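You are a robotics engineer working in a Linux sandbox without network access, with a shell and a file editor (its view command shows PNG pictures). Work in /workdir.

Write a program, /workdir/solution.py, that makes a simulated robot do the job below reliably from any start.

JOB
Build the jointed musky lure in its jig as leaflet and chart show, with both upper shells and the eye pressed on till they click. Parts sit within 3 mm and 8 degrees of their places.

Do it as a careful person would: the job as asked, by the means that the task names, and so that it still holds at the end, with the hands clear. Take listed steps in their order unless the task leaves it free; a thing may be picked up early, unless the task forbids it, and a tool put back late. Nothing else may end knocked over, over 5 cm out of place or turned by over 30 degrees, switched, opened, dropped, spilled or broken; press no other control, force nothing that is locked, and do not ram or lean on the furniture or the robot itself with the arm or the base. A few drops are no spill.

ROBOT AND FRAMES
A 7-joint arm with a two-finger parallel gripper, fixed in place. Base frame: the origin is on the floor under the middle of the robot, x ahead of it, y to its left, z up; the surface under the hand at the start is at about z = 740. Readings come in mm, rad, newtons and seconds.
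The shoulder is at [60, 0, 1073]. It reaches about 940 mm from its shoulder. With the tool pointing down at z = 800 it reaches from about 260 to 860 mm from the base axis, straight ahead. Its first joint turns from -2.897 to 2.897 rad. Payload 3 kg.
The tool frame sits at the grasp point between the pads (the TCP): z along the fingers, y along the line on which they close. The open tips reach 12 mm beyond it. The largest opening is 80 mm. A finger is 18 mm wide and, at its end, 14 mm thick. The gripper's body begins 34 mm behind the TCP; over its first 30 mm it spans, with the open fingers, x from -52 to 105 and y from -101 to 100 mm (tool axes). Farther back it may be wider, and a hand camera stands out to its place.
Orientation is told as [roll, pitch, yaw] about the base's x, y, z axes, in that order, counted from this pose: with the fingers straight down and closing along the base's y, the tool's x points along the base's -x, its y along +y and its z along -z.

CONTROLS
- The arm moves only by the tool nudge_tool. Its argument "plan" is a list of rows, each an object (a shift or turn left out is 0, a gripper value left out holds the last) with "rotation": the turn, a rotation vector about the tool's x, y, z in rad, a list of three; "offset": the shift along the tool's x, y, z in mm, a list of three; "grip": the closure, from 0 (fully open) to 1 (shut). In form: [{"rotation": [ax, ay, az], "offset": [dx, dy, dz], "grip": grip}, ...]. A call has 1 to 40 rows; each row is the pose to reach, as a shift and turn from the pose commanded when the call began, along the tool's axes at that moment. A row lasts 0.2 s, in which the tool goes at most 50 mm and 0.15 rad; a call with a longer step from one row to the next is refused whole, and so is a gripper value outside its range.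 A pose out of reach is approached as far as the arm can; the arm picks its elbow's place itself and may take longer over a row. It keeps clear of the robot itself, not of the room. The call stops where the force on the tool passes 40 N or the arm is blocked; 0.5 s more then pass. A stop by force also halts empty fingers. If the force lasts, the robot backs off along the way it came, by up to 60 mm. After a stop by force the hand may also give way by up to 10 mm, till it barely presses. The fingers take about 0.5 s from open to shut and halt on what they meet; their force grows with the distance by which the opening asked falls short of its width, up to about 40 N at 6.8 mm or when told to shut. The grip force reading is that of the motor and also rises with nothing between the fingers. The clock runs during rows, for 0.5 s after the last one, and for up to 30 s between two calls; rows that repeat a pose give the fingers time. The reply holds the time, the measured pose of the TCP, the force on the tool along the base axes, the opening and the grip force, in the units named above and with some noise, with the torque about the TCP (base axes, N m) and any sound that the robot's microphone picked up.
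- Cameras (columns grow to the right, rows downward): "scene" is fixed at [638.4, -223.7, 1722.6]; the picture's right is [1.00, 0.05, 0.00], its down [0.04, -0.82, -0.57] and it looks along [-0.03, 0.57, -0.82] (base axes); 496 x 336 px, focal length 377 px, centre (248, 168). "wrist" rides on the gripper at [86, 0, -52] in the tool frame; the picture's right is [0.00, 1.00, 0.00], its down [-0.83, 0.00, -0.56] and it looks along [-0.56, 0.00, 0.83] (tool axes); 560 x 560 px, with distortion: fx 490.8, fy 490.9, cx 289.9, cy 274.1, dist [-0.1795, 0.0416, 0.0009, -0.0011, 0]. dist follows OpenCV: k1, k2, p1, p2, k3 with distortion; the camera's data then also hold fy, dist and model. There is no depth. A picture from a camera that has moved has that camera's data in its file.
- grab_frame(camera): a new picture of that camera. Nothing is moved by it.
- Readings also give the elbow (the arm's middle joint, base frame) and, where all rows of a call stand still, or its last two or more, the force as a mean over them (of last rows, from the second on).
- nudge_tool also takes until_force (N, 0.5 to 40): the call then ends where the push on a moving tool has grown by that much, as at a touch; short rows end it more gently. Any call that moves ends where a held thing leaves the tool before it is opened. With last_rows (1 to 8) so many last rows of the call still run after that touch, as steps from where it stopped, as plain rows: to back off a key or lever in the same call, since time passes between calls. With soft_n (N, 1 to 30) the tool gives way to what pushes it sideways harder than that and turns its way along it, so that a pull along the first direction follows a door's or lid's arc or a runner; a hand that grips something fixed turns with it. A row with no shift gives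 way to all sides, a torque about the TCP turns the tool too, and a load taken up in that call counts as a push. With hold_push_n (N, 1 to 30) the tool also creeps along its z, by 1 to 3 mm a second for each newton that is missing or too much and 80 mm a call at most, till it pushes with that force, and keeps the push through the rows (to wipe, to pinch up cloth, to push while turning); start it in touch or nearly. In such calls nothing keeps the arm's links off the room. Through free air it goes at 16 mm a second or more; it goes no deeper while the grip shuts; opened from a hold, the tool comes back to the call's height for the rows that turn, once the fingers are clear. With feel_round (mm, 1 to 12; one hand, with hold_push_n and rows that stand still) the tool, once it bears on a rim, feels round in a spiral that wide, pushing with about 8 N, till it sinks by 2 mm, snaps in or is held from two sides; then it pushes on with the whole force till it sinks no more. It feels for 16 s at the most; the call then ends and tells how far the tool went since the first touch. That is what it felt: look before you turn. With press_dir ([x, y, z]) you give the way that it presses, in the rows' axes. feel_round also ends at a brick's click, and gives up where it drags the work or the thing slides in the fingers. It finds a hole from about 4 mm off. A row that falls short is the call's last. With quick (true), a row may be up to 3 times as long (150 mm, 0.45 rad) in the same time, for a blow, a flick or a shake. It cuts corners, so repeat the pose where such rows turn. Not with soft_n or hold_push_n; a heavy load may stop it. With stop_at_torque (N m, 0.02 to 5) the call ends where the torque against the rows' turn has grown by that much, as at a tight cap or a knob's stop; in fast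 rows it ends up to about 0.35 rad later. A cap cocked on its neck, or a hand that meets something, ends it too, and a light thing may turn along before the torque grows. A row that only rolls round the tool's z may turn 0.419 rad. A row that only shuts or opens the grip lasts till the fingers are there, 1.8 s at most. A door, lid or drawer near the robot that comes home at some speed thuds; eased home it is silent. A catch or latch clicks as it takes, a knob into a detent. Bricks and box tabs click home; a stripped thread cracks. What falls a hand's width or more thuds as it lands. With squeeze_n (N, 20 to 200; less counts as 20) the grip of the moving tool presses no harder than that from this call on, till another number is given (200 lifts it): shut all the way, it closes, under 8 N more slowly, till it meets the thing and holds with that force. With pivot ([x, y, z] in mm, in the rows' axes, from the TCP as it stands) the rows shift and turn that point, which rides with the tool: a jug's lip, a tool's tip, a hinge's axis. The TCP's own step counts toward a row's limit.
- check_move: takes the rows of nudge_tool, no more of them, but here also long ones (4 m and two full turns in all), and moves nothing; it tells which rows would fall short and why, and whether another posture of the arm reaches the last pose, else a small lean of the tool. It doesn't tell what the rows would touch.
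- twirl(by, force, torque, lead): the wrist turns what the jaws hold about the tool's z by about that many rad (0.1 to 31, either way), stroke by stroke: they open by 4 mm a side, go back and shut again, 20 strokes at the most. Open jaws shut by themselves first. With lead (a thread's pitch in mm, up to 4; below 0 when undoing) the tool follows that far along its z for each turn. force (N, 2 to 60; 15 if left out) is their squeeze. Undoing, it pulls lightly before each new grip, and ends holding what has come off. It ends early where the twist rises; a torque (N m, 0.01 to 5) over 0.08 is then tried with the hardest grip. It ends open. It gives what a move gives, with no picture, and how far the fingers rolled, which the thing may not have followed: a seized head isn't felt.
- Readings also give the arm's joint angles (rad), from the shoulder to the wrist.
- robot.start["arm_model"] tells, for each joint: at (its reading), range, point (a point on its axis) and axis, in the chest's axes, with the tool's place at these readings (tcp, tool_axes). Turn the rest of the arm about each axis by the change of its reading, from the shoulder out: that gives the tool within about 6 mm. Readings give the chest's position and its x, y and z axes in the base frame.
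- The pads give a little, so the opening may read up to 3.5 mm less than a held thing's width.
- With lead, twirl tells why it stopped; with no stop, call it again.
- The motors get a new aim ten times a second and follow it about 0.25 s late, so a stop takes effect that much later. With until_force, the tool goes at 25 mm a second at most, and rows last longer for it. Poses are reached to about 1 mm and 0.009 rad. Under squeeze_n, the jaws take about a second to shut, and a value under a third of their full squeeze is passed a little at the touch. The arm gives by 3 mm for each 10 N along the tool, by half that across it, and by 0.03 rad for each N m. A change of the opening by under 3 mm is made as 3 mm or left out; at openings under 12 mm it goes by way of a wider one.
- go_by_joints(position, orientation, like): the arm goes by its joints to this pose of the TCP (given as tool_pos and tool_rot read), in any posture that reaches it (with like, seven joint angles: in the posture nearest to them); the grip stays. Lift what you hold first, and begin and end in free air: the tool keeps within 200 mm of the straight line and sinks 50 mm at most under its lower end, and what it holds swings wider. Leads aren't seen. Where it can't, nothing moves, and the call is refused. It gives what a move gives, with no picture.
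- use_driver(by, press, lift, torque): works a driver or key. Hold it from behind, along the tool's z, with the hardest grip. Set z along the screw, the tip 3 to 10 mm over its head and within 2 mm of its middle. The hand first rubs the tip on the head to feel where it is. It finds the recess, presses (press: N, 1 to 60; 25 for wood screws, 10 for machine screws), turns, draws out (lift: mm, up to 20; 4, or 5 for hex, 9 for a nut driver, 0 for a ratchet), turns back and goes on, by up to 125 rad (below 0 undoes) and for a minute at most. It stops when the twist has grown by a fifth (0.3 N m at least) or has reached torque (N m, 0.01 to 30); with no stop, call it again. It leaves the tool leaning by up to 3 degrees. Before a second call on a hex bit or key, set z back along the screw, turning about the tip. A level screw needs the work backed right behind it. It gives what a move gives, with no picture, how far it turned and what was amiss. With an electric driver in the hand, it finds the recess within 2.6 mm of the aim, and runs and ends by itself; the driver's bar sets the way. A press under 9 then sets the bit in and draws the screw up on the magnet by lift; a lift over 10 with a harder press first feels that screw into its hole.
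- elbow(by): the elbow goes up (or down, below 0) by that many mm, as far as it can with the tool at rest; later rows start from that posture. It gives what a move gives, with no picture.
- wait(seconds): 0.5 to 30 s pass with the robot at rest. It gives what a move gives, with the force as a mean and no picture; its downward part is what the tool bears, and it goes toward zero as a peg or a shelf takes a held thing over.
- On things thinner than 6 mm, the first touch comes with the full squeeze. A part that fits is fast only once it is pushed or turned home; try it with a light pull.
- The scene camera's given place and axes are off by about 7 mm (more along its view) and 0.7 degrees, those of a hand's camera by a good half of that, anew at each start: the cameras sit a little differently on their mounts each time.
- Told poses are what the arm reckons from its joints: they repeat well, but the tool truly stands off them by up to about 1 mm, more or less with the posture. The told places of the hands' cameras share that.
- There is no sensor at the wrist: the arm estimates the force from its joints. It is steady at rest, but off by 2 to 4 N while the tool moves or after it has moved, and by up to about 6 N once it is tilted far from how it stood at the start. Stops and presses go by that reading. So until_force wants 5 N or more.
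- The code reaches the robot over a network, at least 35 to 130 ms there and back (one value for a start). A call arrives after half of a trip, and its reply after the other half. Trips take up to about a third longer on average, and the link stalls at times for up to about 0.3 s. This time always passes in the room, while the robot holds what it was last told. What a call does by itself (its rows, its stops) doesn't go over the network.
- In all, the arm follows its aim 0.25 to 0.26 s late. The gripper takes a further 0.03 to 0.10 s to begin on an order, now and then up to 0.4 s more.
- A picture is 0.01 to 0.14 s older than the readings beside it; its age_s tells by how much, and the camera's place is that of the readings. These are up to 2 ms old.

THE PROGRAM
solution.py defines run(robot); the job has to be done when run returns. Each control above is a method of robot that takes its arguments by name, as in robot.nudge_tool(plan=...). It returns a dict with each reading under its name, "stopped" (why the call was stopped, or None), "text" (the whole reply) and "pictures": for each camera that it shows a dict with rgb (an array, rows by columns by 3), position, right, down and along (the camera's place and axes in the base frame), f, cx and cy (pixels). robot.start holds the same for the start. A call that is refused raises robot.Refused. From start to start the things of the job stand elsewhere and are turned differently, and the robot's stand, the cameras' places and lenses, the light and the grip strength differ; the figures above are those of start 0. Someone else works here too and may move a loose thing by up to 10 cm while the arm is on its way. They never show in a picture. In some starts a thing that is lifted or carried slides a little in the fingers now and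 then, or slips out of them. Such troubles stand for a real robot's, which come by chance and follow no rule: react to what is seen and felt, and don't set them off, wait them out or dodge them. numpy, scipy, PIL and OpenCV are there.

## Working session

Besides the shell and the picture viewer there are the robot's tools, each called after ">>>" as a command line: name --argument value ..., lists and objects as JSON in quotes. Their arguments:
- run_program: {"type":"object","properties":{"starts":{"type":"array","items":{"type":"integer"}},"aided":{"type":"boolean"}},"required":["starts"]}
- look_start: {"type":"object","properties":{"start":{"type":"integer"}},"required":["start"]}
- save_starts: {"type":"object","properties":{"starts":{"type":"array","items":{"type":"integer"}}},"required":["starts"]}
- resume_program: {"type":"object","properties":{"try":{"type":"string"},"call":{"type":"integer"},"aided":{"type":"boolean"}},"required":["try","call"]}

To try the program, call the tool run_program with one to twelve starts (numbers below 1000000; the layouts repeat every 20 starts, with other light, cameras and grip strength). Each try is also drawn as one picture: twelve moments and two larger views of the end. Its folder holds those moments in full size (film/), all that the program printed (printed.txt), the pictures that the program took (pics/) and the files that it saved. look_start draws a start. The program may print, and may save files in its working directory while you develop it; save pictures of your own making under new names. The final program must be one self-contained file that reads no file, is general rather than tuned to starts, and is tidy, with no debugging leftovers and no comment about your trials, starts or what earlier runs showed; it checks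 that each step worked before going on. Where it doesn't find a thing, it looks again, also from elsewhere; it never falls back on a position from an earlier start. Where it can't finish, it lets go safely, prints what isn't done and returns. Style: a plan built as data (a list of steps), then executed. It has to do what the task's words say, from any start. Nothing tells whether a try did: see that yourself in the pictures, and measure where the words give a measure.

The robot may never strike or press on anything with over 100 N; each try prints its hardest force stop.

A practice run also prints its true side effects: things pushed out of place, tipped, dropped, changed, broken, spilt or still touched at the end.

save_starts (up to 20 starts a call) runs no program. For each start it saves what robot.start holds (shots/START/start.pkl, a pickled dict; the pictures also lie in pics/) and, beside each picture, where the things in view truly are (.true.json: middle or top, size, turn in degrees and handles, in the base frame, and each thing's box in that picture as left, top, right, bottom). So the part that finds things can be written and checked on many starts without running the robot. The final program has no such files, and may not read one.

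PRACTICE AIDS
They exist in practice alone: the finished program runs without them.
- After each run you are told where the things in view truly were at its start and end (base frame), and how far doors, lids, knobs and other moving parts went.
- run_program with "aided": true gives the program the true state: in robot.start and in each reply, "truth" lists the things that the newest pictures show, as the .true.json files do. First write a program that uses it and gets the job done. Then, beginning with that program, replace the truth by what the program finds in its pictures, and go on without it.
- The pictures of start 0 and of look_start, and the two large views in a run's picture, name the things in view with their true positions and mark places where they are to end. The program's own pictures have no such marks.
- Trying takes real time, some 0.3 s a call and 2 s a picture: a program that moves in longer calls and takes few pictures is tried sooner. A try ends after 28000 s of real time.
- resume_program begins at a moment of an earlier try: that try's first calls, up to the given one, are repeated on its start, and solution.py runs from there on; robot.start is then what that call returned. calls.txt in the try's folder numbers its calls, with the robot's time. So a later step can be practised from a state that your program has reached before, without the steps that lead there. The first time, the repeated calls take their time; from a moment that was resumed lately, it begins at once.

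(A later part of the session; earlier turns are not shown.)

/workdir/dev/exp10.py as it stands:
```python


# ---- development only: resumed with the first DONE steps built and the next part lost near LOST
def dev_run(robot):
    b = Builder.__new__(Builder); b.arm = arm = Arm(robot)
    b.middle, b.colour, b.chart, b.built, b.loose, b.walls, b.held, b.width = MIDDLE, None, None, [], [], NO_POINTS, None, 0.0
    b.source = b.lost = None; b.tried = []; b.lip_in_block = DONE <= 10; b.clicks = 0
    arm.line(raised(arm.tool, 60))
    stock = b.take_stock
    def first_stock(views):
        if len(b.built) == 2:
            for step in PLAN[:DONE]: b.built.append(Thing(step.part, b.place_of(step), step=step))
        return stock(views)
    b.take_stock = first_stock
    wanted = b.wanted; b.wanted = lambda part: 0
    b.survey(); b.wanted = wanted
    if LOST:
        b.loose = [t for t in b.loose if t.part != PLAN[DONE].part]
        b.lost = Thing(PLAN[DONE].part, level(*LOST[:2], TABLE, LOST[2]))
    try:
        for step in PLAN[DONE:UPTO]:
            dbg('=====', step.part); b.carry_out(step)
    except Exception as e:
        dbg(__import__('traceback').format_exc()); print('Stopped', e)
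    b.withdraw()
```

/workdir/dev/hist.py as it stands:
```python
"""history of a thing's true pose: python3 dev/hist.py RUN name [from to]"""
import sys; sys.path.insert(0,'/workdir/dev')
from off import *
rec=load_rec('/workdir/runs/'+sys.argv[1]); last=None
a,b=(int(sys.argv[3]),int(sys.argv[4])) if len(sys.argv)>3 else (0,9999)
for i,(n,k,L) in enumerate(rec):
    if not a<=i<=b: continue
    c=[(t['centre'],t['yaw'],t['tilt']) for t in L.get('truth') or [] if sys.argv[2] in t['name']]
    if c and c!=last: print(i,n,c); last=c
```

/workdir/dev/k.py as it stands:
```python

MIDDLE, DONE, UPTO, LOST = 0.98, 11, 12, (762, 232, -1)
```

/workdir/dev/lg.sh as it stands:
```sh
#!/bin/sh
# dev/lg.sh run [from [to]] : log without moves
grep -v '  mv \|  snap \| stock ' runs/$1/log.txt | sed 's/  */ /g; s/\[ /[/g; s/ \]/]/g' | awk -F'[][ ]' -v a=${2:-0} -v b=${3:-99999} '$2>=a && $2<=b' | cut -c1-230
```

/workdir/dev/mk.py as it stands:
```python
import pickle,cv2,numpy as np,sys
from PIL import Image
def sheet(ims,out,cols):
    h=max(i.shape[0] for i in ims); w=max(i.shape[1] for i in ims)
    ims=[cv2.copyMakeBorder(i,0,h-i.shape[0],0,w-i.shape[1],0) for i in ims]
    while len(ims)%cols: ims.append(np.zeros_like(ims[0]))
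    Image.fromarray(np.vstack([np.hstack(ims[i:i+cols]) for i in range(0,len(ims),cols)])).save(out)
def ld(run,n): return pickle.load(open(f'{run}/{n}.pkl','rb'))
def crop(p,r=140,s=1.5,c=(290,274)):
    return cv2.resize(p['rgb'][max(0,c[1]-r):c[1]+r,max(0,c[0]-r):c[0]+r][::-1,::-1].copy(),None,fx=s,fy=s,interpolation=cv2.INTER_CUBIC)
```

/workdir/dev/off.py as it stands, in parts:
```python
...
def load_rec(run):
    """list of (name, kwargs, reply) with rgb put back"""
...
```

```bash
cd /workdir && cat src/3_find.py src/3_trace.py
```

```text
# ---------------------------------------------------------------- finding things on the table

FAINT = 0.35          # a fit of less quality than this shows nothing
CLEAR = 0.42          # the least quality of a fit in a close look
SURE = 0.55           # a fit of more quality than this leaves no doubt


def chroma(image):
    log = np.log(image + 6)
    return np.stack([log[..., 0] - log[..., 1], log[..., 2] - log[..., 1]], -1)


def table_chroma(views):
    """The commonest colour in the pictures, which is the table's."""
    values = np.vstack([chroma(v.image[::4, ::4])[v.cover()[::4, ::4] > 0] for v in views])
    middle = np.median(values, 0)
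    for _ in range(5):
        middle = values[norm(values - middle, axis=1) < 0.12].mean(0)
    return middle


class Chart:
    """The pictures laid flat, at the height of the parts' middles, and sorted by colour."""

    def __init__(self, views, table_colour, cell=1.5):
        self.cell = cell
        corners = np.vstack([self.footprint(v) for v in views])
        self.low = corners.min(0)
        columns, rows = np.ceil((corners.max(0) - self.low) / cell).astype(int)
        self.grid = (np.stack(np.meshgrid(np.arange(columns), np.arange(rows)), -1) * cell + self.low).astype(np.float32)
        total, weight = np.zeros((rows, columns, 3), np.float32), np.zeros((rows, columns), np.float32)
        for view in views:
            (left, top), (right, bottom) = np.sort(self.cells(self.footprint(view)), 0)[[0, -1]].astype(int)
            window = np.s_[top:bottom, left:right]
            local = apply(inv(view.camera), np.dstack([self.grid[window], np.full(weight[window].shape, TABLE + 8)]))
            at = view.pixels(local.astype(np.float32))
            inside = np.minimum(cv2.distanceTransform(view.cover(margin=12), cv2.DIST_L2, 3), 30)
            w = lookup(inside, at) ** 2 * (local[..., 2] > 30) * (300 / norm(local, axis=-1)) ** 10
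            total[window] += lookup(view.image, at) * w[..., None]
            weight[window] += w
        self.seen = weight > 0
        self.inner = cv2.erode(self.seen.astype(np.uint8), disc(4))
        image = cv2.GaussianBlur(total / np.maximum(weight, 1e-30)[..., None], (0, 0), 0.7)
        red, blue = np.moveaxis(chroma(image) - table_colour, -1, 0)
        self.red, self.blue = red, blue
        self.warm = self.seen & ((red > 0.24) | (blue < -0.25))
        self.gray = self.seen & ~self.warm & (red + blue > 0.18)
        self.table = self.seen & ~self.warm & ~self.gray

    @staticmethod
    def footprint(view):
        rays = np.array([[x, y, 1] for x in (-0.72, 0, 0.72) for y in (-0.72, 0.72)]) @ view.camera[:3, :3].T
        eye = view.camera[:3, 3]
        spots = eye[:2] + rays[:, :2] * (eye[2] - TABLE) / np.maximum(-rays[:, 2:], 0.05)
        return np.clip(spots, SHOULDER[:2] - 1100, SHOULDER[:2] + 1100)

    def cells(self, points):
        return (np.asarray(points)[..., :2] - self.low) / self.cell

    def blobs(self, mask, least, most=np.inf, close=0):
        """The connected patches of a mask whose area lies within the limits, as index arrays."""
        mask = mask.astype(np.uint8)
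        if close:
            mask = cv2.morphologyEx(mask, cv2.MORPH_CLOSE, np.ones((close, close), np.uint8))
        count, labels, stats, _ = cv2.connectedComponentsWithStats(mask)
        for i in range(1, count):
            left, top, width, height, area = stats[i]
            if least <= area * self.cell ** 2 <= most:
                rows, columns = np.nonzero(labels[top:top + height, left:left + width] == i)
                yield rows + top, columns + left

    def shows(self, thing):
        """The share of a thing that lies well within the pictures."""
        return lookup(self.inner, self.cells(solid([thing])), cv2.INTER_NEAREST).mean()

    def around(self, blob, free, width=9.0):
        """The share of table in what was seen of a patch's surroundings."""
        pad = int(width / self.cell)
        top, left = max(blob[0].min() - pad, 0), max(blob[1].min() - pad, 0)
        window = np.s_[top:blob[0].max() + pad + 1, left:blob[1].max() + pad + 1]
        return (self.table & free)[window].sum() / max((self.seen & free)[window].sum() - len(blob[0]), 1)

    def shade(self, things, views, margin):
        """The cells behind which these things stand in any of the views."""
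        mask = np.zeros(self.seen.shape, np.uint8)
        for thing in things:
            for view in facing(views, thing.pose, 3) or views[:1]:
                eye = view.camera[:3, 3]
                for body in thing.shape.bodies:
                    ray = apply(thing.pose, body) - eye
                    spots = eye + ray * (TABLE + 8 - eye[2]) / np.minimum(ray[:, 2:], -10)
                    cv2.fillConvexPoly(mask, cv2.convexHull(self.cells(spots).round().astype(np.int32)), 1)
        return cv2.dilate(mask, disc(margin / self.cell)) > 0

    def match(self, outline, free, symmetry, count):
        """The places where a footprint covers coloured cells and has table all round it."""
        cell = 3 * self.cell
        signed = np.where(free, self.warm * 1.0 - self.table, 0).astype(np.float32)
        signed = cv2.resize(signed, None, fx=1 / 3, fy=1 / 3, interpolation=cv2.INTER_AREA)
        half = int(norm(outline[:, :2], axis=1).max() / cell) + 5
        best, best_yaw = np.full(signed.shape, -9.0), np.zeros(signed.shape)
        for yaw in np.linspace(0, symmetry, int(symmetry * half / 2), endpoint=False):
            inside = np.zeros((2 * half + 1,) * 2, np.uint8)
            corners = (apply(level(yaw=yaw), outline)[:, :2] / cell + half) * 16
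            cv2.fillConvexPoly(inside, cv2.convexHull(corners.astype(np.int32)), 1, shift=4)
            rim = cv2.dilate(inside, disc(3)) - cv2.dilate(inside, disc(1))
            inside = cv2.erode(inside, disc(1))
            score = cv2.filter2D(signed, -1, inside / inside.sum() - rim / rim.sum(), borderType=cv2.BORDER_CONSTANT)
            best_yaw[score > best] = yaw
            best = np.maximum(best, score)
        for _ in range(count):
            row, column = np.unravel_index(best.argmax(), best.shape)
            if best[row, column] < 1.3:
                return
            yield level(*self.low + cell * np.array([column, row]) + self.cell, TABLE, best_yaw[row, column])
            cv2.circle(best, (int(column), int(row)), int(45 / cell), -9, -1)


def disc(radius):
    return cv2.getStructuringElement(cv2.MORPH_ELLIPSE, (2 * int(round(radius)) + 1,) * 2)


def facing(views, T, count):
    """Those views, nearest first, that have a place in the picture."""
    shown = [v for v in views if lookup(v.cover(margin=8), v.project([T[:3, 3] + [0, 0, 8]]), cv2.INTER_NEAREST)[0]]
    return sorted(shown, key=lambda v: norm(v.camera[:3, 3] - T[:3, 3]))[:count]


@dataclass(eq=False)
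class Thing:
    name: str
    pose: np.ndarray
    quality: float = 1.0
    step: object = None   # the step by which it was set in

    @property
    def shape(self):
        return SHAPES[self.name]

    @property
    def part(self):
        return 'diving lip' if self.name == 'block with lip' else self.name

    @property
    def fallen(self):
        """Whether it lies otherwise than level on the table or, for the lip, in its block."""
        return self.name in HOLDS and not np.allclose(self.pose[2], [0, 0, 1, TABLE])

    def bodies(self):
        return [apply(self.pose, b) for b in self.shape.bodies]

    def take_for_other_half(self):
        """A shell that has landed upside down looks like its other half."""
        self.name, self.pose = OTHER_HALF[self.name], self.pose @ pose((0, 0, SEAM), (PI, 0, 0))


def gap(a, b):
    """The level distance between two things; about 0 where they overlap."""
    return max(0, cKDTree(solid([a])[:, :2]).query(solid([b])[:, :2])[0].min() - 0.5)


def best_fit(views, guesses, shift, turn, hidden=(), count=2):
    """The best of some (name, pose) guesses, as a Thing, by the nearest `count` views."""
    views = facing(views, guesses[0][1], count) or views
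    return max((Thing(name, *track(views, SHAPES[name], T, shift, turn, hidden)) for name, T in guesses),
               key=lambda thing: thing.quality)


def find_jig(chart, views):
    for T in chart.match(rectangle(-168, 168, -56, 56, 0), chart.seen, PI, 1):
        T = T @ level(yaw=PI) if np.cos(yaw_of(T) + PI / 2 - bearing(T[:3, 3])) < 0 else T
        return [best_fit(views, [('jig', T @ level(0, 10, JIG_HEIGHT))], 8, 0.05)]
    return []


def fit_camera(views, jig):
    """Fits the jig's pose and the camera's mounting error together; returns the fit's quality and both."""
    rig, shape, marks = views[0].rig, SHAPES['jig'], rectangle(-80, 80, *JIG_BOARD[2:], 0)
    spread = np.array([15, 15, 0.03, 3, 3, 6, 0.01, 0.01, 0.01])

    def to_camera(x, view):
        return inv(view.camera @ pose(x[3:6], x[6:])) @ jig @ level(x[0], x[1], 0, x[2])

    def corrected(x):
        return jig @ level(x[0], x[1], 0, x[2]), rig.correction @ pose(x[3:6], x[6:])

    def misses(x):
        return np.r_[np.ravel([v.pixels(apply(to_camera(x, v), marks)) - s for v, s in zip(views, seen)]) / 3, x / spread]

    seen = [v.project(apply(track([v], shape, jig, 24, 0.05)[0], marks)) for v in views]
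    jig, rig.correction = corrected(least_squares(misses, np.zeros(9), x_scale=spread, loss='soft_l1').x)
    x, quality, _ = fit([(v, v.cover(), shape, to_camera) for v in views], spread, (12, 8, 5, 3, 2, 1.5))
    return quality, *corrected(x)


def find_big(chart, views, fixed, lip_in_block):
    """The loose shells and the lip's block."""
    seen, free = [], ~chart.shade(fixed, views, 3)
    for end, outline in (('head', HEAD), ('tail', TAIL)):
        for T in chart.match(shell_rim(outline, 0), free, 2 * PI, 3):
            middle = chart.cells(apply(T, levels(np.linspace(-35, 35, 15), [-8, 0, 8], [0])[:, :3, 3]))
            red, blue = lookup(chart.red, middle), lookup(chart.blue, middle)
            name = f"{'lower' if np.mean((red > 0.2) & (blue > -0.55)) > 0.5 else 'upper'} {end} shell"
            seen.append(best_fit(views, [(name, T), (name, T @ level(yaw=PI))], 8, 0.12))
        free &= ~chart.shade([t for t in seen if t.quality > 0.65], views, 3)
    for T in chart.match(rectangle(-24, 24, -24, 24, 0), free, PI / 2, 3):
        block = best_fit(views, [('block', T)], 8, 0.3)
        guesses = [('block with lip', block.pose @ level(yaw=k * PI / 2) @ LIP_IN_BLOCK) for k in range(4)]
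        seen.append(best_fit(views, guesses, 2, 0.03) if lip_in_block else block)
    found = []
    for thing in sorted(seen, key=lambda t: -t.quality):
        if thing.quality > 0.5 and chart.shows(thing) > 0.8 and not any(t.name == thing.name or gap(t, thing) < 1 for t in found):
            found.append(thing)
    return found


def find_small(chart, views, big):
    """The slugs, rattle, eye and brass barrels, as if they stood; one that lies fits poorly."""
    free = ~chart.shade(big, views, 4)
    hidden = [b for thing in big for b in thing.bodies()]
    gray = cv2.morphologyEx((chart.gray & free).astype(np.uint8), cv2.MORPH_OPEN, disc(2))
    found = []
    for mask in (chart.warm & free, gray):
        for blob in chart.blobs(mask, 50, 1900 if mask is gray else 1100):
            if chart.around(blob, free) < 0.55:
                continue
            red, blue = np.median(chart.red[blob]), np.median(chart.blue[blob])
            if mask is gray:
                names = ['small slug', 'large slug']
            else:
                names = ['rattle chamber'] if red + blue > 0.35 else ['barrel', 'glass eye']
            T = level(*chart.grid[blob].mean(0), TABLE)
            found.append(best_fit(views, [(name, T) for name in names], 10 if mask is gray else 5, 0, hidden))
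    wired = find_wires(views, [t for t in found if t.name == 'barrel'], hidden)
    return wired + [t for t in found if t.name != 'barrel' and all(gap(t, w) > 1 for w in wired)]


def find_wires(views, barrels, hidden):
    """Tells the barrels apart by their wires: the link joins two, and a hanger ends in a ring."""
    links, found = [], []
    for a, b in combinations(barrels, 2):
        if abs(apart(a.pose, b.pose) - 38) < 3:
            T = joining(a.pose, b.pose)
            poses = T @ levels([0], [0, -0.7, 0.7], [0])
            merits = [best_of(v, wire(-11, 11), poses, v.cover()) for v in facing(views, T, 2) or views]
            links.append((np.max(merits), T, a, b))
    for merit, T, a, b in sorted(links, key=lambda link: -link[0])[:1]:
        if merit > 0.5:
            found.append(best_fit(views, [('joint link', T)], 1, 0.03))
            barrels = [t for t in barrels if t not in (a, b)]
    for barrel in barrels:
        T, _ = wire_direction(facing(views, barrel.pose, 2) or views, barrel.pose, hidden)
        found.append(best_fit(views, [('wire hanger', T)], 1, 0.03))
    return found


def wire_shown(view, T, mask):
    """The share of a hanger's wire and ring that a picture's mask leaves open."""
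    return lookup(mask, view.project(apply(T, np.vstack(HANGER_WIRE.lines))), cv2.INTER_NEAREST).mean()


def wire_direction(views, barrel, hidden=()):
    """The pose of the hanger whose barrel stands so, and how well its wire shows."""
    fans = [barrel @ levels([0], [0], yaw + np.radians(2.5) * steps_within(3)) for yaw in ALL_ROUND]
    scores = []
    for view in views:
        mask = view.cover(hidden)
        scores.append(np.concatenate([best_of(view, HANGER_WIRE, fan, mask) * wire_shown(view, fan[0], mask) ** 0.5
                                      for fan in fans]))
    scores = np.max(scores, 0)
    return np.vstack(fans)[scores.argmax()], scores.max()


def follow_wire(views, thing, hidden=()):
    """The thing as it is, or fitted anew if it is a hanger whose wire plainly points elsewhere."""
    if thing.name == 'wire hanger':
        T, plain = wire_direction(views, thing.pose)
        if plain > SURE and angle_between(T, thing.pose) > 0.1:
            return best_fit(views, [(thing.name, T)], 2, 0.05, hidden)
    return thing


# ---------------------------------------------------------------- finding a part that has fallen

def tint(view, part, table_colour, known):
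    """A picture of how well each pixel's colour speaks for the part; little where a known thing explains it."""
    red, blue = np.moveaxis(chroma(view.image) - table_colour, -1, 0)
    if 'shell' in part:
        match = blue < -0.42
    elif part == 'rattle chamber':
        match = red > 0.9
    elif part == 'diving lip' or 'slug' in part:
        match = (red + blue > 0.18) & (red - blue < 0.35)
    else:
        match = (blue < -0.45) & (red > 0.1)
    wood = [b for t in known for b in t.bodies()[:1] if t.name == 'jig' or 'lower' in t.name]
    rest = [b for t in known for b in t.bodies()[t.name == 'jig' or 'lower' in t.name:]]
    likely = match * (0.3 + 0.7 * view.cover(rest, 1))
    if 'shell' in part:
        likely = np.maximum(likely, (red > 0.24) * (0.3 + 0.7 * view.cover(wood + rest, 1)))
    likely = np.where(view.cover(), likely, 0.3)
    return cv2.GaussianBlur(likely.astype(np.float32), (0, 0), 2)


def scattered(rng, count, shift, turn):
    poses = np.tile(np.eye(4), (count, 1, 1))
    poses[1:, :3, :3] = Rotation.from_rotvec(rng.normal(0, turn, (count - 1, 3))).as_matrix()
    poses[1:, :3, 3] = rng.normal(0, shift, (count - 1, 3))
    return poses


def right_way_up(part, T):
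    return T @ FLIPS[part] if part in FLIPS and T[2, 2] < 0 else T


def nearest_rest(thing):
    """The axis that points up when a part rests on the end or side that is nearest to the table."""
    x, y, z = thing.pose[2, :3]
    if abs(z) > 0.7 or 'shell' in thing.name:
        return np.array([0, 0, np.sign(z)])
    side = np.array([x, y * (thing.name != 'diving lip'), 0])
    return side / (norm(side) + 1e-9)


def laid(thing, up):
    """The pose of a part that is turned about its middle till its axis `up` points up, and put on the table."""
    T = thing.pose.copy()
    T[:3, :3] = Rotation.align_vectors([[0, 0, 1]], [T[:3, :3] @ up])[0].as_matrix() @ T[:3, :3]
    T[:3, 3] += apply(thing.pose - T, thing.shape.middle)
    return raised(T, TABLE - apply(T, np.vstack(thing.shape.bodies))[:, 2].min())


class Hunt:
    """A random search, in several views, for a part that may lie in any way near an expected pose."""

    def __init__(self, views, part, table_colour, known):
        self.views, self.part, self.rng = views, part, np.random.default_rng(0)
        self.masks = [v.cover() for v in views]
        self.tints = [tint(v, part, table_colour, known) for v in views]
        self.paints = [((chroma(v.image) - table_colour)[..., 1] < -0.42).astype(np.float32) for v in views]
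        self.origin, relief = SHOULDER[:2] - 1100, np.zeros((1100, 1100), np.float32)
        for body in sorted((b for t in known for b in t.bodies()), key=lambda b: b[:, 2].max()):
            corners = ((body[:, :2] - self.origin) / 2).round().astype(np.int32)
            cv2.fillConvexPoly(relief, cv2.convexHull(corners), float(body[:, 2].max() - TABLE))
        self.relief = cv2.erode(relief, disc(1)), cv2.dilate(relief, disc(3))
        core = SHAPES['barrel' if part in WIRES else part]
        self.centred = pose(-core.middle)
        self.shape = core.at(self.centred)
        corners = np.vstack(self.shape.bodies)
        self.size = norm(corners, axis=1).max()
        self.corners = self.rng.permutation(corners)[:24]
        self.inside = corners[self.rng.integers(len(corners), size=(24, 2))].mean(1) * 0.9

    def colour(self, poses):
        """How well the colours suit each pose; nothing where the part would be buried or would float."""
        points = self.inside @ poses[:, :3, :3].transpose(0, 2, 1) + poses[:, None, :3, 3]
        corners = self.corners @ poses[:, :3, :3].transpose(0, 2, 1) + poses[:, None, :3, 3]
        buried = (poses[:, 2, 3] < self.ground(poses[:, :3, 3], 0) - 4) | (points[..., 2].min(1) < TABLE - 1)
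        floats = (np.hstack([corners, points])[..., 2] - self.ground(np.hstack([corners, points]), 1)).min(1) > 5
        return ~buried * ~floats * self.tinted(points)

    def tinted(self, points):
        return np.mean([lookup(t, v.project(points)).mean(1) for v, t in zip(self.views, self.tints)], 0)

    def ground(self, points, widened):
        return TABLE + lookup(self.relief[widened], (points[..., :2] - self.origin) / 2, cv2.INTER_NEAREST)

    def edges(self, shape, poses, blur=0):
        return np.mean([best_of(v, shape, poses, m, blur, 2.5 * EDGE) for v, m in zip(self.views, self.masks)], 0)

    def seeds(self, expected, count=30000):
        if 'shell' in self.part:
            poses = expected @ inv(self.centred) @ scattered(self.rng, count, 30, [0.3, 0.2, 0.35])
            poses[::6] = poses[::6] @ pose(turn=(PI, 0, 0))
        else:
            poses = scattered(self.rng, count, 0, 2)
            poses[:, :2, 3] = expected[:2, 3] + self.rng.normal(0, 55, (count, 2))
        poses[:, 2, 3] = TABLE + self.rng.uniform(2, 45, count)
        colours = self.colour(poses)
        if 'shell' in self.part:
            poses = np.vstack([[expected @ inv(self.centred)], poses[np.argsort(-colours)[:5000]]])
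            return poses[np.argsort(-self.score(poses, 4))]
        # A part stands out from its surroundings, as a patch on a board of the same colour does not.
        around = self.tinted(poses[:, None, :3, 3] + circle(1.5 * self.size + 3, 0, corners=10))
        return poses[np.argsort(0.7 * around + norm((poses - expected)[:, :2, 3], axis=1) / 700 - colours + (colours == 0))]

    def score(self, poses, blur):
        enough = 0.2 if self.part == 'diving lip' else 0.6
        return np.minimum(self.colour(poses), enough) ** 0.5 * self.edges(self.shape, poses, blur)

    def narrow(self, seeds, shake):
        """Shakes the seeds less and less, and keeps fewer and fewer of them."""
        for shift in np.geomspace(shake, 0.5, 9):
            best = []
            for seed in seeds:
                poses = seed @ scattered(self.rng, min(600, 8000 // len(seeds)), shift, min(0.4, 1.8 * shift / self.size))
                scores = self.score(poses, min(4, int(shift)))
                best.append((scores.max(), poses[scores.argmax()]))
            seeds = [T for _, T in sorted(best, key=itemgetter(0))[int(0.4 * len(best)):]]
        return seeds

    def with_wire(self, barrel):
        """The hanger or link to which a barrel belongs."""
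        offset = level(19 * (self.part == 'joint link'))
        rest = HANGER_WIRE if self.part == 'wire hanger' else wire(7, 31) + cylinder(BARREL).at(level(38))
        fans = [barrel @ level(yaw=yaw) @ pose((0, 0, 8)) @ scattered(self.rng, 150, 0.4, 0.1) @ pose((0, 0, -8))
                for yaw in ALL_ROUND]
        return np.vstack(fans)[np.argmax(np.concatenate([self.edges(rest.two_sided(), fan) for fan in fans]))] @ offset

    def refine(self, T):
        shape, middle = SHAPES[self.part], pose(SHAPES[self.part].middle)

        def moved(x):
            return T @ middle @ pose(x[:3], x[3:]) @ inv(middle)

        sights = [(v, m, shape, lambda x, v: inv(v.camera) @ moved(x)) for v, m in zip(self.views, self.masks)]
        x, quality, _ = fit(sights, [2, 2, 2, 0.15, 0.15, 0.15], (5, 3, 2, 1.5))
        return Thing(self.part, right_way_up(self.part, moved(x)), quality)

    def merit(self, thing):
        """The fit's quality, less for wrong colours, for few views of it, and for the wrong face up."""
        core = thing.pose @ level(-19 * (self.part == 'joint link')) @ inv(self.centred)
        merit = thing.quality - max(0, 0.25 - self.colour(core[None])[0]) + 0.05 * (self.part == 'diving lip')
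        merit -= 0.2 * max(0, len(self.views) - 1 - len(facing(self.views, core, 4)))
        if self.part == 'glass eye' or 'shell' in self.part:
            upright = thing.pose[2, 2] > 0
            face = apply(core, self.inside if 'shell' in self.part else [[0, 0, 5.2 if upright else -5.2]])
            painted = np.mean([lookup(p, v.project(face)).mean() for v, p in zip(self.views, self.paints)])
            thing.painted = painted  #dbg
            merit -= 0.25 * ((painted > 0.42) != (upright == ('upper' in self.part)))
        return float(merit)

    def settle(self, seeds):
        """The part as it lies near the seeds; squarely on the table, where that suits the pictures about as well."""
        found = self.narrow(seeds, 1.5 + self.size / 10)
        if self.part == 'diving lip':
            found += self.narrow([right_way_up(self.part, found[-1] @ self.centred) @ inv(self.centred)] * 12, 3)
        if 'shell' in self.part:
            found += [self.narrow([found[-1] @ pose(turn=turn)] * 3, 7)[-1] for turn in PI * np.eye(3)]
        else:
            found += self.narrow(found[-1] @ scattered(self.rng, 120, 0.5, 2), 1.5)
        if self.part == 'glass eye':
            found += [T @ pose((0, 0, -1), (PI, 0, 0)) for T in found]
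        poses = [self.with_wire(T @ self.centred) if self.part in WIRES else T @ self.centred for T in found]
        best = max((self.refine(T) for T in poses), key=self.merit)
        for up in ([0, 0, 1], nearest_rest(best)):
            guess = laid(best, up)
            resting = best_fit(self.views, [(self.part, guess)], 3, 0.1 * (self.part not in ROUND_PARTS or up[2] == 0), count=4)
            close = angle_between(guess, best.pose) < 0.07 and norm(apply(guess - best.pose, best.shape.middle)) < 2
            if close or self.merit(resting) > self.merit(best) - 0.05:
                return resting
        return best

    def find(self, expected):
        """Tries the likeliest places one after the other; None if the part is at none of them."""
        seeds, things = self.seeds(expected), [best_fit(self.views, [(self.part, expected)], 3, 0.1, count=4)]
        while len(things) < 6 and len(seeds) and not any(self.merit(t) > SURE for t in things):
            here = norm(seeds[:, :2, 3] - seeds[0, :2, 3], axis=1) < 10 + self.size / 2
            things.append(self.settle(seeds[here][:60]))
            seeds = seeds[~here]
        best = max(things, key=self.merit)
        self.tried = things  #dbg
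        return best if self.merit(best) > CLEAR + 0.04 else None
```

```bash
cd /workdir && cat dev/off.py dev/t80.py dev/exp4.py; dev/lg.sh 043_start140 | tail -40 | cut -c1-420
```

```text
"""offline helpers"""
import sys,pickle,json,glob,os,time; sys.path.insert(0,'/workdir/dev')
os.system(f'cd /workdir; cat src/[0-9]*.py > /tmp/sol{os.getpid()}.py; mv /tmp/sol{os.getpid()}.py dev/sol.py')
from sol import *
from mk import sheet, ld
np.set_printoptions(suppress=True,precision=2,linewidth=200)
def told(p):
    A=np.array([p['right'],p['down'],p['along']],float).T
    u,_,vt=np.linalg.svd(A); T=np.eye(4); T[:3,:3]=u@vt; T[:3,3]=p['position']; return T
M0=np.eye(4); M0[:3,:3]=np.array([[0,1,0],[-.827,0,-.5622],[-.5622,0,.827]]).T; M0[:3,3]=[86.6,0,-52.3]
x15=pickle.load(open('/workdir/dev/cal15.pkl','rb')); C15=pose(x15[6:9],x15[9:12])
def mkview(p,corr=np.eye(4),w=None):
    r=Rig(); r.told=M0; r.correction=corr
    return View(p,r,p.get('w',80) if w is None else w)
def draw(v,items,s=2,pad=25,mask=None,crop=True,gap=3):
    im=cv2.resize(np.clip(v.image*1.25,0,255).astype(np.uint8),None,fx=s,fy=s,interpolation=cv2.INTER_CUBIC); al=[]
    mask=v.cover() if mask is None else mask
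    for sh,T in items:
        P,_=v.outline(sh,inv(v.camera)@T,mask,gap); px=v.project(apply(T,P)); al.append(px)
        for p in ((px+.5)*s-.5).round().astype(int): cv2.circle(im,tuple(map(int,p)),0 if s<3 else 1,(0,255,255),-1)
    al=np.vstack(al) if al else []
    if crop and len(al):
        lo=(np.clip(al.min(0)-pad,0,559)*s).astype(int); hi=(np.clip(al.max(0)+pad,0,559)*s).astype(int); im=im[lo[1]:hi[1],lo[0]:hi[0]]
    return im[::-1,::-1].copy()
NAME={'small ballast slug':'small slug','large ballast slug':'large slug','slotted block':'block'}
def tpose(t):
    n=NAME.get(t['name'],t['name']); T=level(*t['centre'][:2],t['foot_top_z'][0],np.radians(t['yaw']))
    if n=='wire hanger': T=T@level(-12.3)
    return n,T

def load_rec(run):
    """list of (name, kwargs, reply) with rgb put back"""
    out=[]; f=open(f'{run}/rec.pkl','rb')
    while True:
        try: out.append(pickle.load(f))
        except (EOFError,pickle.UnpicklingError): break
    pics=sorted(glob.glob(f'{run}/pics/*_wrist.png')); k=0
    for n,kw,L in out:
        if 'wrist' in (L.get('pictures') or {}):
            if k<len(pics): L['pictures']['wrist']['path']=pics[k]
            k+=1
    return out
def rgb(p):
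    if 'rgb' not in p: p['rgb']=cv2.imread(p['path'])[...,::-1].copy()
    return p
class Replay:
    """plays back a recorded run, as long as the calls are the same"""
    class Refused(Exception): pass
    def __init__(s,run):
        s.rec=load_rec(run); s.i=0; s.start=s.rec[0][2]; rgb(s.start['pictures']['wrist'])
    def __getattr__(s,n):
        def call(**k):
            s.i+=1; m,_,L=s.rec[s.i]; assert m==n,(s.i,m,n)
            if 'wrist' in (L.get('pictures') or {}) and n=='grab_frame': rgb(L['pictures']['wrist'])
            return L
        return call
import sol as _sol
_sol.dbg=lambda *a: None; _sol.dbg_move=lambda *a: None; _sol.dbg_truth=lambda *a: ""; _sol.dbg_hunt=lambda *a: None
class Run:
    """views of a recorded run, with its calibration"""
    def __init__(s,name):
        s.dir=f'/workdir/runs/{name}'; s.rec=load_rec(s.dir); f=f'{s.dir}/rig.pkl'
        if not os.path.exists(f):
            b=Builder(Replay(s.dir)); b.survey(); pickle.dump((b.arm.rig.told,b.arm.rig.correction,b.arm.bias,b.colour,b.built[0].pose),open(f,'wb'))
        s.rig=Rig(); s.rig.told,s.rig.correction,s.bias,s.colour,s.jig=pickle.load(open(f,'rb'))
    def view(s,i):
        w=[L['gripper_width'] for n,k,L in s.rec[:i+1] if 'gripper_width' in L][-1]
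        return View(rgb(s.rec[i][2]['pictures']['wrist']),s.rig,w)
    def truth(s,i,name):
        return [tpose(t)[1] for t in s.rec[i][2]['truth'] if tpose(t)[0]==name]
def show(ims,cols):
    if os.path.exists('/workdir/dev/a.png'): os.remove('/workdir/dev/a.png')
    sheet(ims,'/workdir/dev/a.png',cols)

def upic(run,n):
    """a picture of an unaided run"""
    p=json.load(open(f'/workdir/runs/{run}/pics/{n:03d}_wrist.json')); p['rgb']=cv2.imread(f'/workdir/runs/{run}/pics/{n:03d}_wrist.png')[...,::-1].copy(); return p
def unums(run):
    return sorted(int(os.path.basename(f)[:3]) for f in glob.glob(f'/workdir/runs/{run}/pics/*_wrist.png'))
def ubuilder(run):
    """a Builder whose moves do nothing and whose pictures come in order from an unaided run"""
    nums=unums(run)[1:]
    b=Builder.__new__(Builder)
    class A:
        rig=Rig(); tool=np.eye(4); bias=np.zeros(3); opening=80
        def snap(s):
            n=nums.pop(0); b.last=n; v=View(upic(run,n),s.rig,80); s.tool=v.tool; return v
        def learn_mount(s): pass
    b.arm=A(); b.arm.rig.told=M0; b.middle=0.8
    b.colour=b.chart=None; b.built=[]; b.loose=[]; b.walls=NO_POINTS; b.held=None; b.lost=None; b.lip_in_block=True
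    b.travel=lambda *a,**k: None
    return b
from off import *
import sol
src=open('/workdir/dev/k.py').read()+open('/workdir/dev/exp10.py').read()
ns=sol.__dict__; exec(src,ns)
class Stop(BaseException): pass
def drag(self,thing):
    pickle.dump((self.built,self.loose,self.walls,thing,self.arm.tool),open('/workdir/dev/s3018.pkl','wb')); cv2.imwrite('/workdir/dev/chart3018.png',self.chart.table.astype(np.uint8)*255)
    raise Stop
sol.Builder.drag=drag
try: ns['dev_run'](Replay('/workdir/runs/038_start3018'))
except Stop: pass
built,loose,walls,thing,tool=pickle.load(open('s3018.pkl','rb'))
for t in loose: print(t.name,t.pose[:3,3],round(t.quality,2))
w=walls[walls[:,2]<750]; print(np.c_[np.degrees(np.arctan2(w[:,1],w[:,0]-60)),norm(w[:,:2]-[60,0],axis=1)][::6].round().tolist())


# ---- development only: lets go of the part in mid-carry now and then
SLIP = 0.2
_travel = Builder.travel
_rng = [None]
def _slipping_travel(b, goal, opening=None):
    if _rng[0] is None and b.built: _rng[0] = np.random.default_rng(int(abs(b.built[0].pose[0, 3]) * 1000))
    arm = b.arm
    if not b.held or _rng[0].random() > SLIP * (2 if b.held.name == 'diving lip' else 1) or not getattr(b, 'setting', False):
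        return _travel(b, goal, opening)
    def follow(poses, opening=None, **options):
        k = int(_rng[0].integers(1, max(2, len(poses) - 4)))
        plan = [{'offset': T[:3, 3].tolist(), 'rotation': Rotation.from_matrix(T[:3, :3]).as_rotvec().tolist()} for T in inv(arm.tool) @ np.array(poses[:k + 3][:40])]
        plan[min(k, len(plan) - 1)]['grip'] = float(np.clip(1 - (b.width + 10) / 80, 0, 1))
        arm.take(arm.robot.nudge_tool(plan=plan)); del arm.follow
        dbg('INJECTED slip', b.held.name, arm.tool[:3, 3])
        arm.line(raised(arm.tool, 30)); arm.open(0)
        raise Trouble('the part has slipped from the fingers')
    arm.follow = follow
    _travel(b, goal, opening)
Builder.travel = _slipping_travel
_set_in = Builder.set_in
def _flag_set_in(b, step):
    b.setting = True
    try: _set_in(b, step)
    finally: b.setting = False
Builder.set_in = _flag_set_in
[73 121s] refit lower head shell 0.85 [-0.76 0.07] -0.38 | true [0.7 0.7] dz 0.0 dyaw -0 tilt 0
[75 126s] proud 0.29 [0.48 0.63]
[78 128s] refit lower head shell 0.87 [0.15 -0.14] -0.03 | true [0.9 0.5] dz 0.0 dyaw -0 tilt 0
[78 128s] check rattle chamber 0.77 [0.34 0.47] 0.0 | true [0.3 0.1] dz 0.0 dyaw 151 tilt 0
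[78 128s] ===== small slug
[78 128s] choose small slug [566.5 252.05] cost 0.11 direct True open 30.84 [0. 0. 48.54]
[80 131s] look small slug 0.76 moved [-0.5 -0.01] 0.0 | true [1. 0.] dz 0.0 dyaw -121 tilt 0
[84 135s] shut 13.4 14.84 0.66 [0.65 0.21 -0.25] -0.0 | true [0.3 -0.4] dz 0.0 dyaw -121 tilt 0
[87 140s] in hand 0.77 0.66 [-0.05 -0.04 0.] -0.0 | true [0.2 0.1] dz 0.4 dyaw -122 tilt 1
[87 140s] refit lower tail shell 0.82 [-0.81 -0.04] -0.02 | true [0.6 -0.2] dz 0.0 dyaw 0 tilt 0
[89 144s] proud 0.72 [0.79 0.79]
[92 147s] refit lower tail shell 0.79 [0.63 0.25] -0.35 | true [0.2 0.1] dz 0.0 dyaw 0 tilt 0
[92 147s] check small slug 0.81 [0.42 0.65] 0.0 | true [0.7 0.2] dz 0.0 dyaw -122 tilt 0
[92 147s] ===== large slug
[92 147s] choose large slug [804.56 342.77] cost 1.92 direct True open 35.84 [0. -10. 20.33]
[94 150s] look large slug 0.71 moved [0.94 0.39] 0.0 | true [1.5 0.2] dz 0.0 dyaw 142 tilt 0
[98 155s] shut 17.9 19.84 0.62 [0.84 -0.24 0.33] 0.0 | true [1.1 0.7] dz 0.0 dyaw 142 tilt 0
[100 158s] TROUBLE the part has slipped from the fingers
[111 179s] inspect large slug large slug [770.39 291.94 740.] 0.68 4 -> (array([770.51, 291.77, 740.]), 0.71, 0, False, '| true [1.5 -0.2] dz 0.0 dyaw 123 tilt 0')
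[111 179s] choose large slug [770.51 291.77] cost 0.03 direct True open 35.95 [0. 0. 45.36]
[113 184s] look large slug 0.75 moved [-0.2 0.28] 0.0 | true [1.3 0.1] dz 0.0 dyaw 123 tilt 0
[117 188s] shut 18.0 19.95 0.66 [-0.68 0.07 0.05] 0.0 | true [1. 1.] dz 0.0 dyaw 123 tilt 0
[119 189s] INJECTED slip large slug [721.91 323.65 812.55]
[121 193s] TROUBLE the part has slipped from the fingers
[132 214s] inspect large slug large slug [768.75 292.45 740.] 0.64 4 -> (array([769.26, 292.13, 740.]), 0.72, 0, False, '| true [1.3 0.1] dz 0.0 dyaw 128 tilt 0')
[132 214s] choose large slug [769.26 292.13] cost 0.04 direct True open 35.95 [0. 0. 50.4]
[134 218s] look large slug 0.75 moved [-0.08 0.55] 0.0 | true [1.2 0.7] dz 0.0 dyaw 128 tilt 0
[138 222s] shut 18.4 19.95 0.64 [0.5 -0.26 -0.05] -0.0 | true [0.6 0.3] dz 0.0 dyaw 128 tilt 0
[140 224s] INJECTED slip large slug [569.81 388.05 808.65]
[142 229s] TROUBLE the part has slipped from the fingers
[153 246s] inspect large slug large slug [625.11 457.37 740.] 0.57 4 -> (array([619.02, 450.73, 749.92]), 0.64, 90, True, '| true [1.4 -0.3] dz 10.9 dyaw -0 tilt 90')
[153 246s] choose large slug [619.02 450.73] cost 13.29 direct False open 36.0 [0. 0. 8.82]
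[155 258s] look large slug 0.58 moved [0.01 0.28] 0.0 | true [1.4 -0.1] dz 10.9 dyaw -0 tilt 90
[160 264s] shut 18.4 20.0 1.0 [0. 0. 0.] 0.0 | true [1.3 -0.2] dz 10.3 dyaw 0 tilt 90
[161 266s] set down 12.27 [497.68 197.07] [0. 0. 23.33] 753.0
[162 268s] TROUBLE the part has slipped from the fingers
[173 285s] inspect large slug large slug [601.2 397.69 740.] 0 4 -> None
[181 325s] inspect large slug large slug [694. 614.69 740.] 0.17 4 -> None
[215 403s] inspect large slug small slug [119.08 283.99 740.] 0.16 4 -> None
[233 454s] Traceback (most recent call last):
```

```bash
cd /workdir && grep -n "stock" runs/043_start140/log.txt | tail -8 | cut -c1-900; python3 dev/hist.py 043_start140 "large slug" 150 233 | tail -20; cat dev/dbg.py
```

```text
24:[22 36s] stock [('lower tail shell', array([283., 737.]), 0.85), ('lower head shell', array([227., 548.]), 0.81), ('upper tail shell', array([746., 211.]), 0.8), ('block with lip', array([732., 366.]), 0.8), ('upper head shell', array([899., 125.]), 0.66), ('joint link', array([400., 369.]), 0.73), ('wire hanger', array([439., 308.]), 0.67), ('wire hanger', array([324., 481.]), 0.68), ('wire hanger', array([472., 584.]), 0.69), ('wire hanger', array([429., 727.]), 0.75), ('glass eye', array([695., 294.]), 0.88), ('rattle chamber', array([572., 518.]), 0.83), ('small slug', array([567., 252.]), 0.73), ('large slug', array([805., 343.]), 0.79)]
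153:[103 162s] stock [('upper tail shell', array([745., 211.]), 0.9), ('block with lip', array([731., 367.]), 0.72), ('glass eye', array([694., 294.]), 0.98), ('large slug', array([770., 292.]), 0.68)]
180:[124 197s] stock [('upper tail shell', array([745., 211.]), 0.89), ('block with lip', array([731., 367.]), 0.68), ('glass eye', array([694., 294.]), 0.98), ('large slug', array([769., 292.]), 0.64)]
207:[145 233s] stock [('block with lip', array([731., 367.]), 0.73), ('glass eye', array([694., 294.]), 0.97), ('large slug', array([625., 457.]), 0.57), ('small slug', array([704., 603.]), 0.3)]
234:[165 272s] stock [('glass eye', array([694., 294.]), 0.96), ('large slug', array([694., 615.]), 0.17)]
267:[195 370s] stock [('block with lip', array([722., 362.]), 0.82), ('upper tail shell', array([746., 210.]), 0.8), ('upper head shell', array([899., 125.]), 0.67), ('wire hanger', array([439., 308.]), 0.69), ('wire hanger', array([324., 481.]), 0.68), ('wire hanger', array([472., 584.]), 0.77), ('wire hanger', array([429., 728.]), 0.74), ('glass eye', array([694., 294.]), 0.89)]
280:[207 386s] stock [('wire hanger', array([439., 308.]), 0.68), ('wire hanger', array([324., 480.]), 0.69), ('wire hanger', array([471., 583.]), 0.68), ('glass eye', array([694., 294.]), 0.9), ('small slug', array([119., 284.]), 0.16)]
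308:[233 454s] stock [('upper tail shell', array([746., 211.]), 0.88), ('upper head shell', array([898., 126.]), 0.74), ('block with lip', array([731., 367.]), 0.73), ('wire hanger', array([324., 481.]), 0.62), ('wire hanger', array([472., 584.]), 0.7), ('wire hanger', array([430., 728.]), 0.7), ('glass eye', array([694., 294.]), 0.93), ('large slug', array([  99., 1067.]), 0.33)]


# ---- development only
import pickle, time
np.set_printoptions(suppress=True, precision=2, linewidth=250)
LOG = [None]; REC = []; CLOCK = [0, 0]
def dbg(*a):
    a = [round(x, 2) if isinstance(x, (float, np.floating)) else x for x in a]
    print(f'[{len(REC)} {CLOCK[0]:.0f}s]', *a, file=LOG[0], flush=True)
STD = ('clock','tool_pos','tool_rot','ft_force','moment','gripper_width','grip_force','joint angles','elbow','chest position','chest axes','stops so far','mean force')
def dbg_move(arm, goal):
    L = arm.reply; CLOCK[0] = L['clock']
    extra = [l[:150] for l in L['text'].split('\n') if l.split(':')[0] not in STD and not l.startswith(('joints allow', 'truth'))]
    dbg('    mv', arm.tool[:3, 3].round(1), 'err', (arm.tool - goal)[:3, 3].round(1), 'F', L['ft_force'], 'w', L['gripper_width'], 'q', L['joint angles'][2], L['joint angles'][6], *extra)
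TRUTH = [None]
def dbg_truth(name, T):
    name = {'small slug': 'small ballast slug', 'large slug': 'large ballast slug'}.get(name, name)
    c = [t for t in TRUTH[0] or [] if t['name'] == name]
    if not c: return ''
    p = apply(T, [12.3 if name == 'wire hanger' else 0, 0, 0])
    if tilt_of(T) > 0.1: p = apply(T, [12.3, 0, 8] if name == 'wire hanger' else SHAPES[name.replace(' ballast', '')].middle)
    t = min(c, key=lambda t: norm(p[:2] - t['centre'][:2]))
    return f"| true {(p - t['centre'])[:2].round(1)} dz {p[2] - t['foot_top_z'][0]:.1f} dyaw {np.degrees(wrap(yaw_of(T) - np.radians(t['yaw']))):.0f} tilt {t['tilt']}"
def dbg_hunt(part, guess, n, known):
    with open('hunts.pkl', 'ab') as f: pickle.dump((part, guess, n, len(REC), [(t.name, t.pose) for t in known]), f)
class Recorder:
    def __init__(s, r): s.r = r; s.start = r.start; s.Refused = r.Refused; s.f = open('rec.pkl', 'wb'); s.save('start', {}, r.start)
    def save(s, n, k, L):
        L = dict(L); TRUTH[0] = L.get('truth') or (None if L.get('pictures') else TRUTH[0])
        if 'pictures' in L: L['pictures'] = {c: {a: b for a, b in p.items() if a != 'rgb'} for c, p in L['pictures'].items()}
        pickle.dump((n, k, L), s.f); s.f.flush()
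    def __getattr__(s, n):
        def call(**k):
            L = getattr(s.r, n)(**k); REC.append(1); s.save(n, k, L); return L
        return call
_run = globals().get('run')
def run(robot):
    LOG[0] = open('log.txt', 'w')
    globals().get('dev_run', _run)(Recorder(robot))
_survey = Builder.survey
def _saving_survey(b):
    _survey(b); pickle.dump((b.arm.rig.told, b.arm.rig.correction, b.arm.bias, b.colour, b.built[0].pose), open('rig.pkl', 'wb'))
Builder.survey = _saving_survey
```

```bash
cd /workdir && cat dev/hist.py; python3 dev/hist.py 043_start140 "large ballast slug" 150 233 | tail -20; sed -n 225,240p runs/043_start140/log.txt | cut -c1-300
```

```text
"""history of a thing's true pose: python3 dev/hist.py RUN name [from to]"""
import sys; sys.path.insert(0,'/workdir/dev')
from off import *
rec=load_rec('/workdir/runs/'+sys.argv[1]); last=None
a,b=(int(sys.argv[3]),int(sys.argv[4])) if len(sys.argv)>3 else (0,9999)
for i,(n,k,L) in enumerate(rec):
    if not a<=i<=b: continue
    c=[(t['centre'],t['yaw'],t['tilt']) for t in L.get('truth') or [] if sys.argv[2] in t['name']]
    if c and c!=last: print(i,n,c); last=c
150 nudge_tool [([623.0, 457.0, 750.0], -42.0, 90)]
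161 nudge_tool [([623.0, 456.0, 770.0], -42.0, 90)]
162 nudge_tool [([674.0, 457.0, 750.0], -172.0, 90)]
163 nudge_tool [([729.0, 464.0, 750.0], -171.0, 90)]
[160 264s]     mv [621.9 454.2 752.2] err [0. 0. 0.] F [-1.8, 0.5, -0.2] w 18.4 q 0.16 -0.05
[160 264s] shut 18.4 20.0 1.0 [0. 0. 0.] 0.0 | true [ 1.3 -0.2] dz 10.3 dyaw 0 tilt 90
[161 266s]     mv [621.8 454.  772.9] err [-0.1 -0.2  0.7] F [-2.8, 0.7, -0.9] w 18.4 q 0.17 -0.05
[161 266s] set down 12.27 [497.68 197.07] [ 0.    0.   23.33] 753.0
[162 268s]     mv [592.1 363.7 793.4] err [ 91.4 163.3  20.4] F [-0.7, -0.7, 0.0] w 0.0 q 0.17 -0.11 stopped in row 6: the held thing left the tool; the commanded pose is now the measured one
[162 268s] TROUBLE the part has slipped from the fingers
[163 270s]     mv [591.7 363.5 817.8] err [-0.4 -0.2 -0.6] F [0.4, 1.3, -1.6] w 0.0 q 0.18 -0.12
[164 272s]     mv [578.9 381.  949.8] err [-0.1 -0.4 -0.2] F [-1.2, 2.2, 0.3] w 80.1 q 0.18 0.06
[165 272s]     snap [-0.1 -0.2  0.1]
[165 272s] stock [('glass eye', array([694., 294.]), 0.96), ('large slug', array([694., 615.]), 0.17)]
[166 275s]     mv [567.5 443.6 864.9] err [ 0.4  0.4 -0. ] F [-0.9, 1.7, 0.3] w 80.1 q 0.01 0.81
[167 275s]     snap [ 0.2 -0.1 -0. ]
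[168 278s]     mv [589.7 371.8 875. ] err [-0.   0.   0.2] F [0.9, -0.2, -0.4] w 80.1 q 0.29 -0.39
[169 278s]     snap [0.  0.1 0.1]
[170 281s]     mv [652.4 374.2 864.8] err [-0.4 -0.2 -0.2] F [0.7, 0.5, -0.7] w 80.1 q 0.38 -1.04
[171 281s]     snap [-0.2 -0.   0.1]
```

```bash
cd /workdir && python3 - <<'E'
import sys; sys.path.insert(0,'dev')
from off import *
rec=load_rec('/workdir/runs/043_start140')
for i,(n,k,L) in enumerate(rec):
    if i<160: continue
    c=[(t['centre'],t['yaw'],t['tilt']) for t in L.get('truth') or [] if 'large ballast' in t['name']]
    print(i,n[:5],c,L.get('heard'),end=' | ')
E
ls runs/043_start140; ls runs/043_start140/film
```

```text
160 nudge [([623.0, 457.0, 750.0], -42.0, 90)] None | 161 nudge [([623.0, 456.0, 770.0], -42.0, 90)] None | 162 nudge [([674.0, 457.0, 750.0], -172.0, 90)] None | 163 nudge [([729.0, 464.0, 750.0], -171.0, 90)] None | 164 nudge [([729.0, 464.0, 750.0], -171.0, 90)] None | 165 grab_ [([729.0, 464.0, 750.0], -171.0, 90)] None | 166 nudge [([729.0, 464.0, 750.0], -171.0, 90)] None | 167 grab_ [([729.0, 464.0, 750.0], -171.0, 90)] None | 168 nudge [([729.0, 464.0, 750.0], -171.0, 90)] None | 169 grab_ [([729.0, 464.0, 750.0], -171.0, 90)] None | 170 nudge [([729.0, 464.0, 750.0], -171.0, 90)] None | 171 grab_ [([729.0, 464.0, 750.0], -171.0, 90)] None | 172 nudge [([729.0, 464.0, 750.0], -171.0, 90)] None | 173 grab_ [([729.0, 464.0, 750.0], -171.0, 90)] None | 174 nudge [([729.0, 464.0, 750.0], -171.0, 90)] None | 175 grab_ [([729.0, 464.0, 750.0], -171.0, 90)] None | 176 nudge [([729.0, 464.0, 750.0], -171.0, 90)] None | 177 grab_ [([729.0, 464.0, 750.0], -171.0, 90)] None | 178 nudge [([729.0, 464.0, 750.0], -171.0, 90)] None | 179 grab_ [([729.0, 464.0, 750.0], -171.0, 90)] None | 180 nudge [([729.0, 464.0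, 750.0], -171.0, 90)] None | 181 grab_ [([729.0, 464.0, 750.0], -171.0, 90)] None | 182 nudge [([729.0, 464.0, 750.0], -171.0, 90)] None | 183 grab_ [([729.0, 464.0, 750.0], -171.0, 90)] None | 184 nudge [([729.0, 464.0, 750.0], -171.0, 90)] None | 185 grab_ [([729.0, 464.0, 750.0], -171.0, 90)] None | 186 nudge [([729.0, 464.0, 750.0], -171.0, 90)] None | 187 grab_ [([729.0, 464.0, 750.0], -171.0, 90)] None | 188 nudge [([729.0, 464.0, 750.0], -171.0, 90)] None | 189 grab_ [([729.0, 464.0, 750.0], -171.0, 90)] None | 190 nudge [([729.0, 464.0, 750.0], -171.0, 90)] None | 191 grab_ [([729.0, 464.0, 750.0], -171.0, 90)] None | 192 nudge [([729.0, 464.0, 750.0], -171.0, 90)] None | 193 grab_ [([729.0, 464.0, 750.0], -171.0, 90)] None | 194 nudge [([729.0, 464.0, 750.0], -171.0, 90)] None | 195 grab_ [([729.0, 464.0, 750.0], -171.0, 90)] None | 196 nudge [([729.0, 464.0, 750.0], -171.0, 90)] None | 197 grab_ [([729.0, 464.0, 750.0], -171.0, 90)] None | 198 nudge [([729.0, 464.0, 750.0], -171.0, 90)] None | 199 grab_ [([729.0, 464.0, 750.0], -171.0, 90)] None | 200 nudge [([729.0, 464.0, 750.0], -171.0, 90)] None | 201 grab_ [([729.0, 464.0, 750.0], -171.0, 90)] None | 202 nudge [([729.0, 464.0, 750.0], -171.0, 90)] None | 203 grab_ [([729.0, 464.0, 750.0], -171.0, 90)] None | 204 nudge [([729.0, 464.0, 750.0], -171.0, 90)] None | 205 grab_ [([729.0, 464.0, 750.0], -171.0, 90)] None | 206 nudge [([729.0, 464.0, 750.0], -171.0, 90)] None | 207 grab_ [([729.0, 464.0, 750.0], -171.0, 90)] None | 208 nudge [([729.0, 464.0, 750.0], -171.0, 90)] None | 209 grab_ [([729.0, 464.0, 750.0], -171.0, 90)] None | 210 nudge [([729.0, 464.0, 750.0], -171.0, 90)] None | 211 grab_ [([729.0, 464.0, 750.0], -171.0, 90)] None | 212 nudge [([729.0, 464.0, 750.0], -171.0, 90)] None | 213 grab_ [([729.0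, 464.0, 750.0], -171.0, 90)] None | 214 nudge [([729.0, 464.0, 750.0], -171.0, 90)] None | 215 grab_ [([729.0, 464.0, 750.0], -171.0, 90)] None | 216 nudge [([729.0, 464.0, 750.0], -171.0, 90)] None | 217 grab_ [([729.0, 464.0, 750.0], -171.0, 90)] None | 218 nudge [([729.0, 464.0, 750.0], -171.0, 90)] None | 219 grab_ [([729.0, 464.0, 750.0], -171.0, 90)] None | 220 nudge [([729.0, 464.0, 750.0], -171.0, 90)] None | 221 grab_ [([729.0, 464.0, 750.0], -171.0, 90)] None | 222 nudge [([729.0, 464.0, 750.0], -171.0, 90)] None | 223 grab_ [([729.0, 464.0, 750.0], -171.0, 90)] None | 224 nudge [([729.0, 464.0, 750.0], -171.0, 90)] None | 225 grab_ [([729.0, 464.0, 750.0], -171.0, 90)] None | 226 nudge [([729.0, 464.0, 750.0], -171.0, 90)] None | 227 grab_ [([729.0, 464.0, 750.0], -171.0, 90)] None | 228 nudge [([729.0, 464.0, 750.0], -171.0, 90)] None | 229 grab_ [([729.0, 464.0, 750.0], -171.0, 90)] None | 230 nudge [([729.0, 464.0, 750.0], -171.0, 90)] None | 231 grab_ [([729.0, 464.0, 750.0], -171.0, 90)] None | 232 nudge [([729.0, 464.0, 750.0], -171.0, 90)] None | 233 grab_ [([729.0, 464.0, 750.0], -171.0, 90)] None | 234 nudge [([729.0, 464.0, 750.0], -171.0, 90)] None | 235 grab_ [([729.0, 464.0, 750.0], -171.0, 90)] None | calls.txt
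film
film.png
hunts.pkl
log.txt
pics
printed.txt
rec.pkl
rig.pkl
solution.py
00_0s.png
01_23s.png
02_59s.png
03_80s.png
04_99s.png
05_123s.png
06_150s.png
07_194s.png
08_230s.png
09_272s.png
10_399s.png
11_460s.png
```

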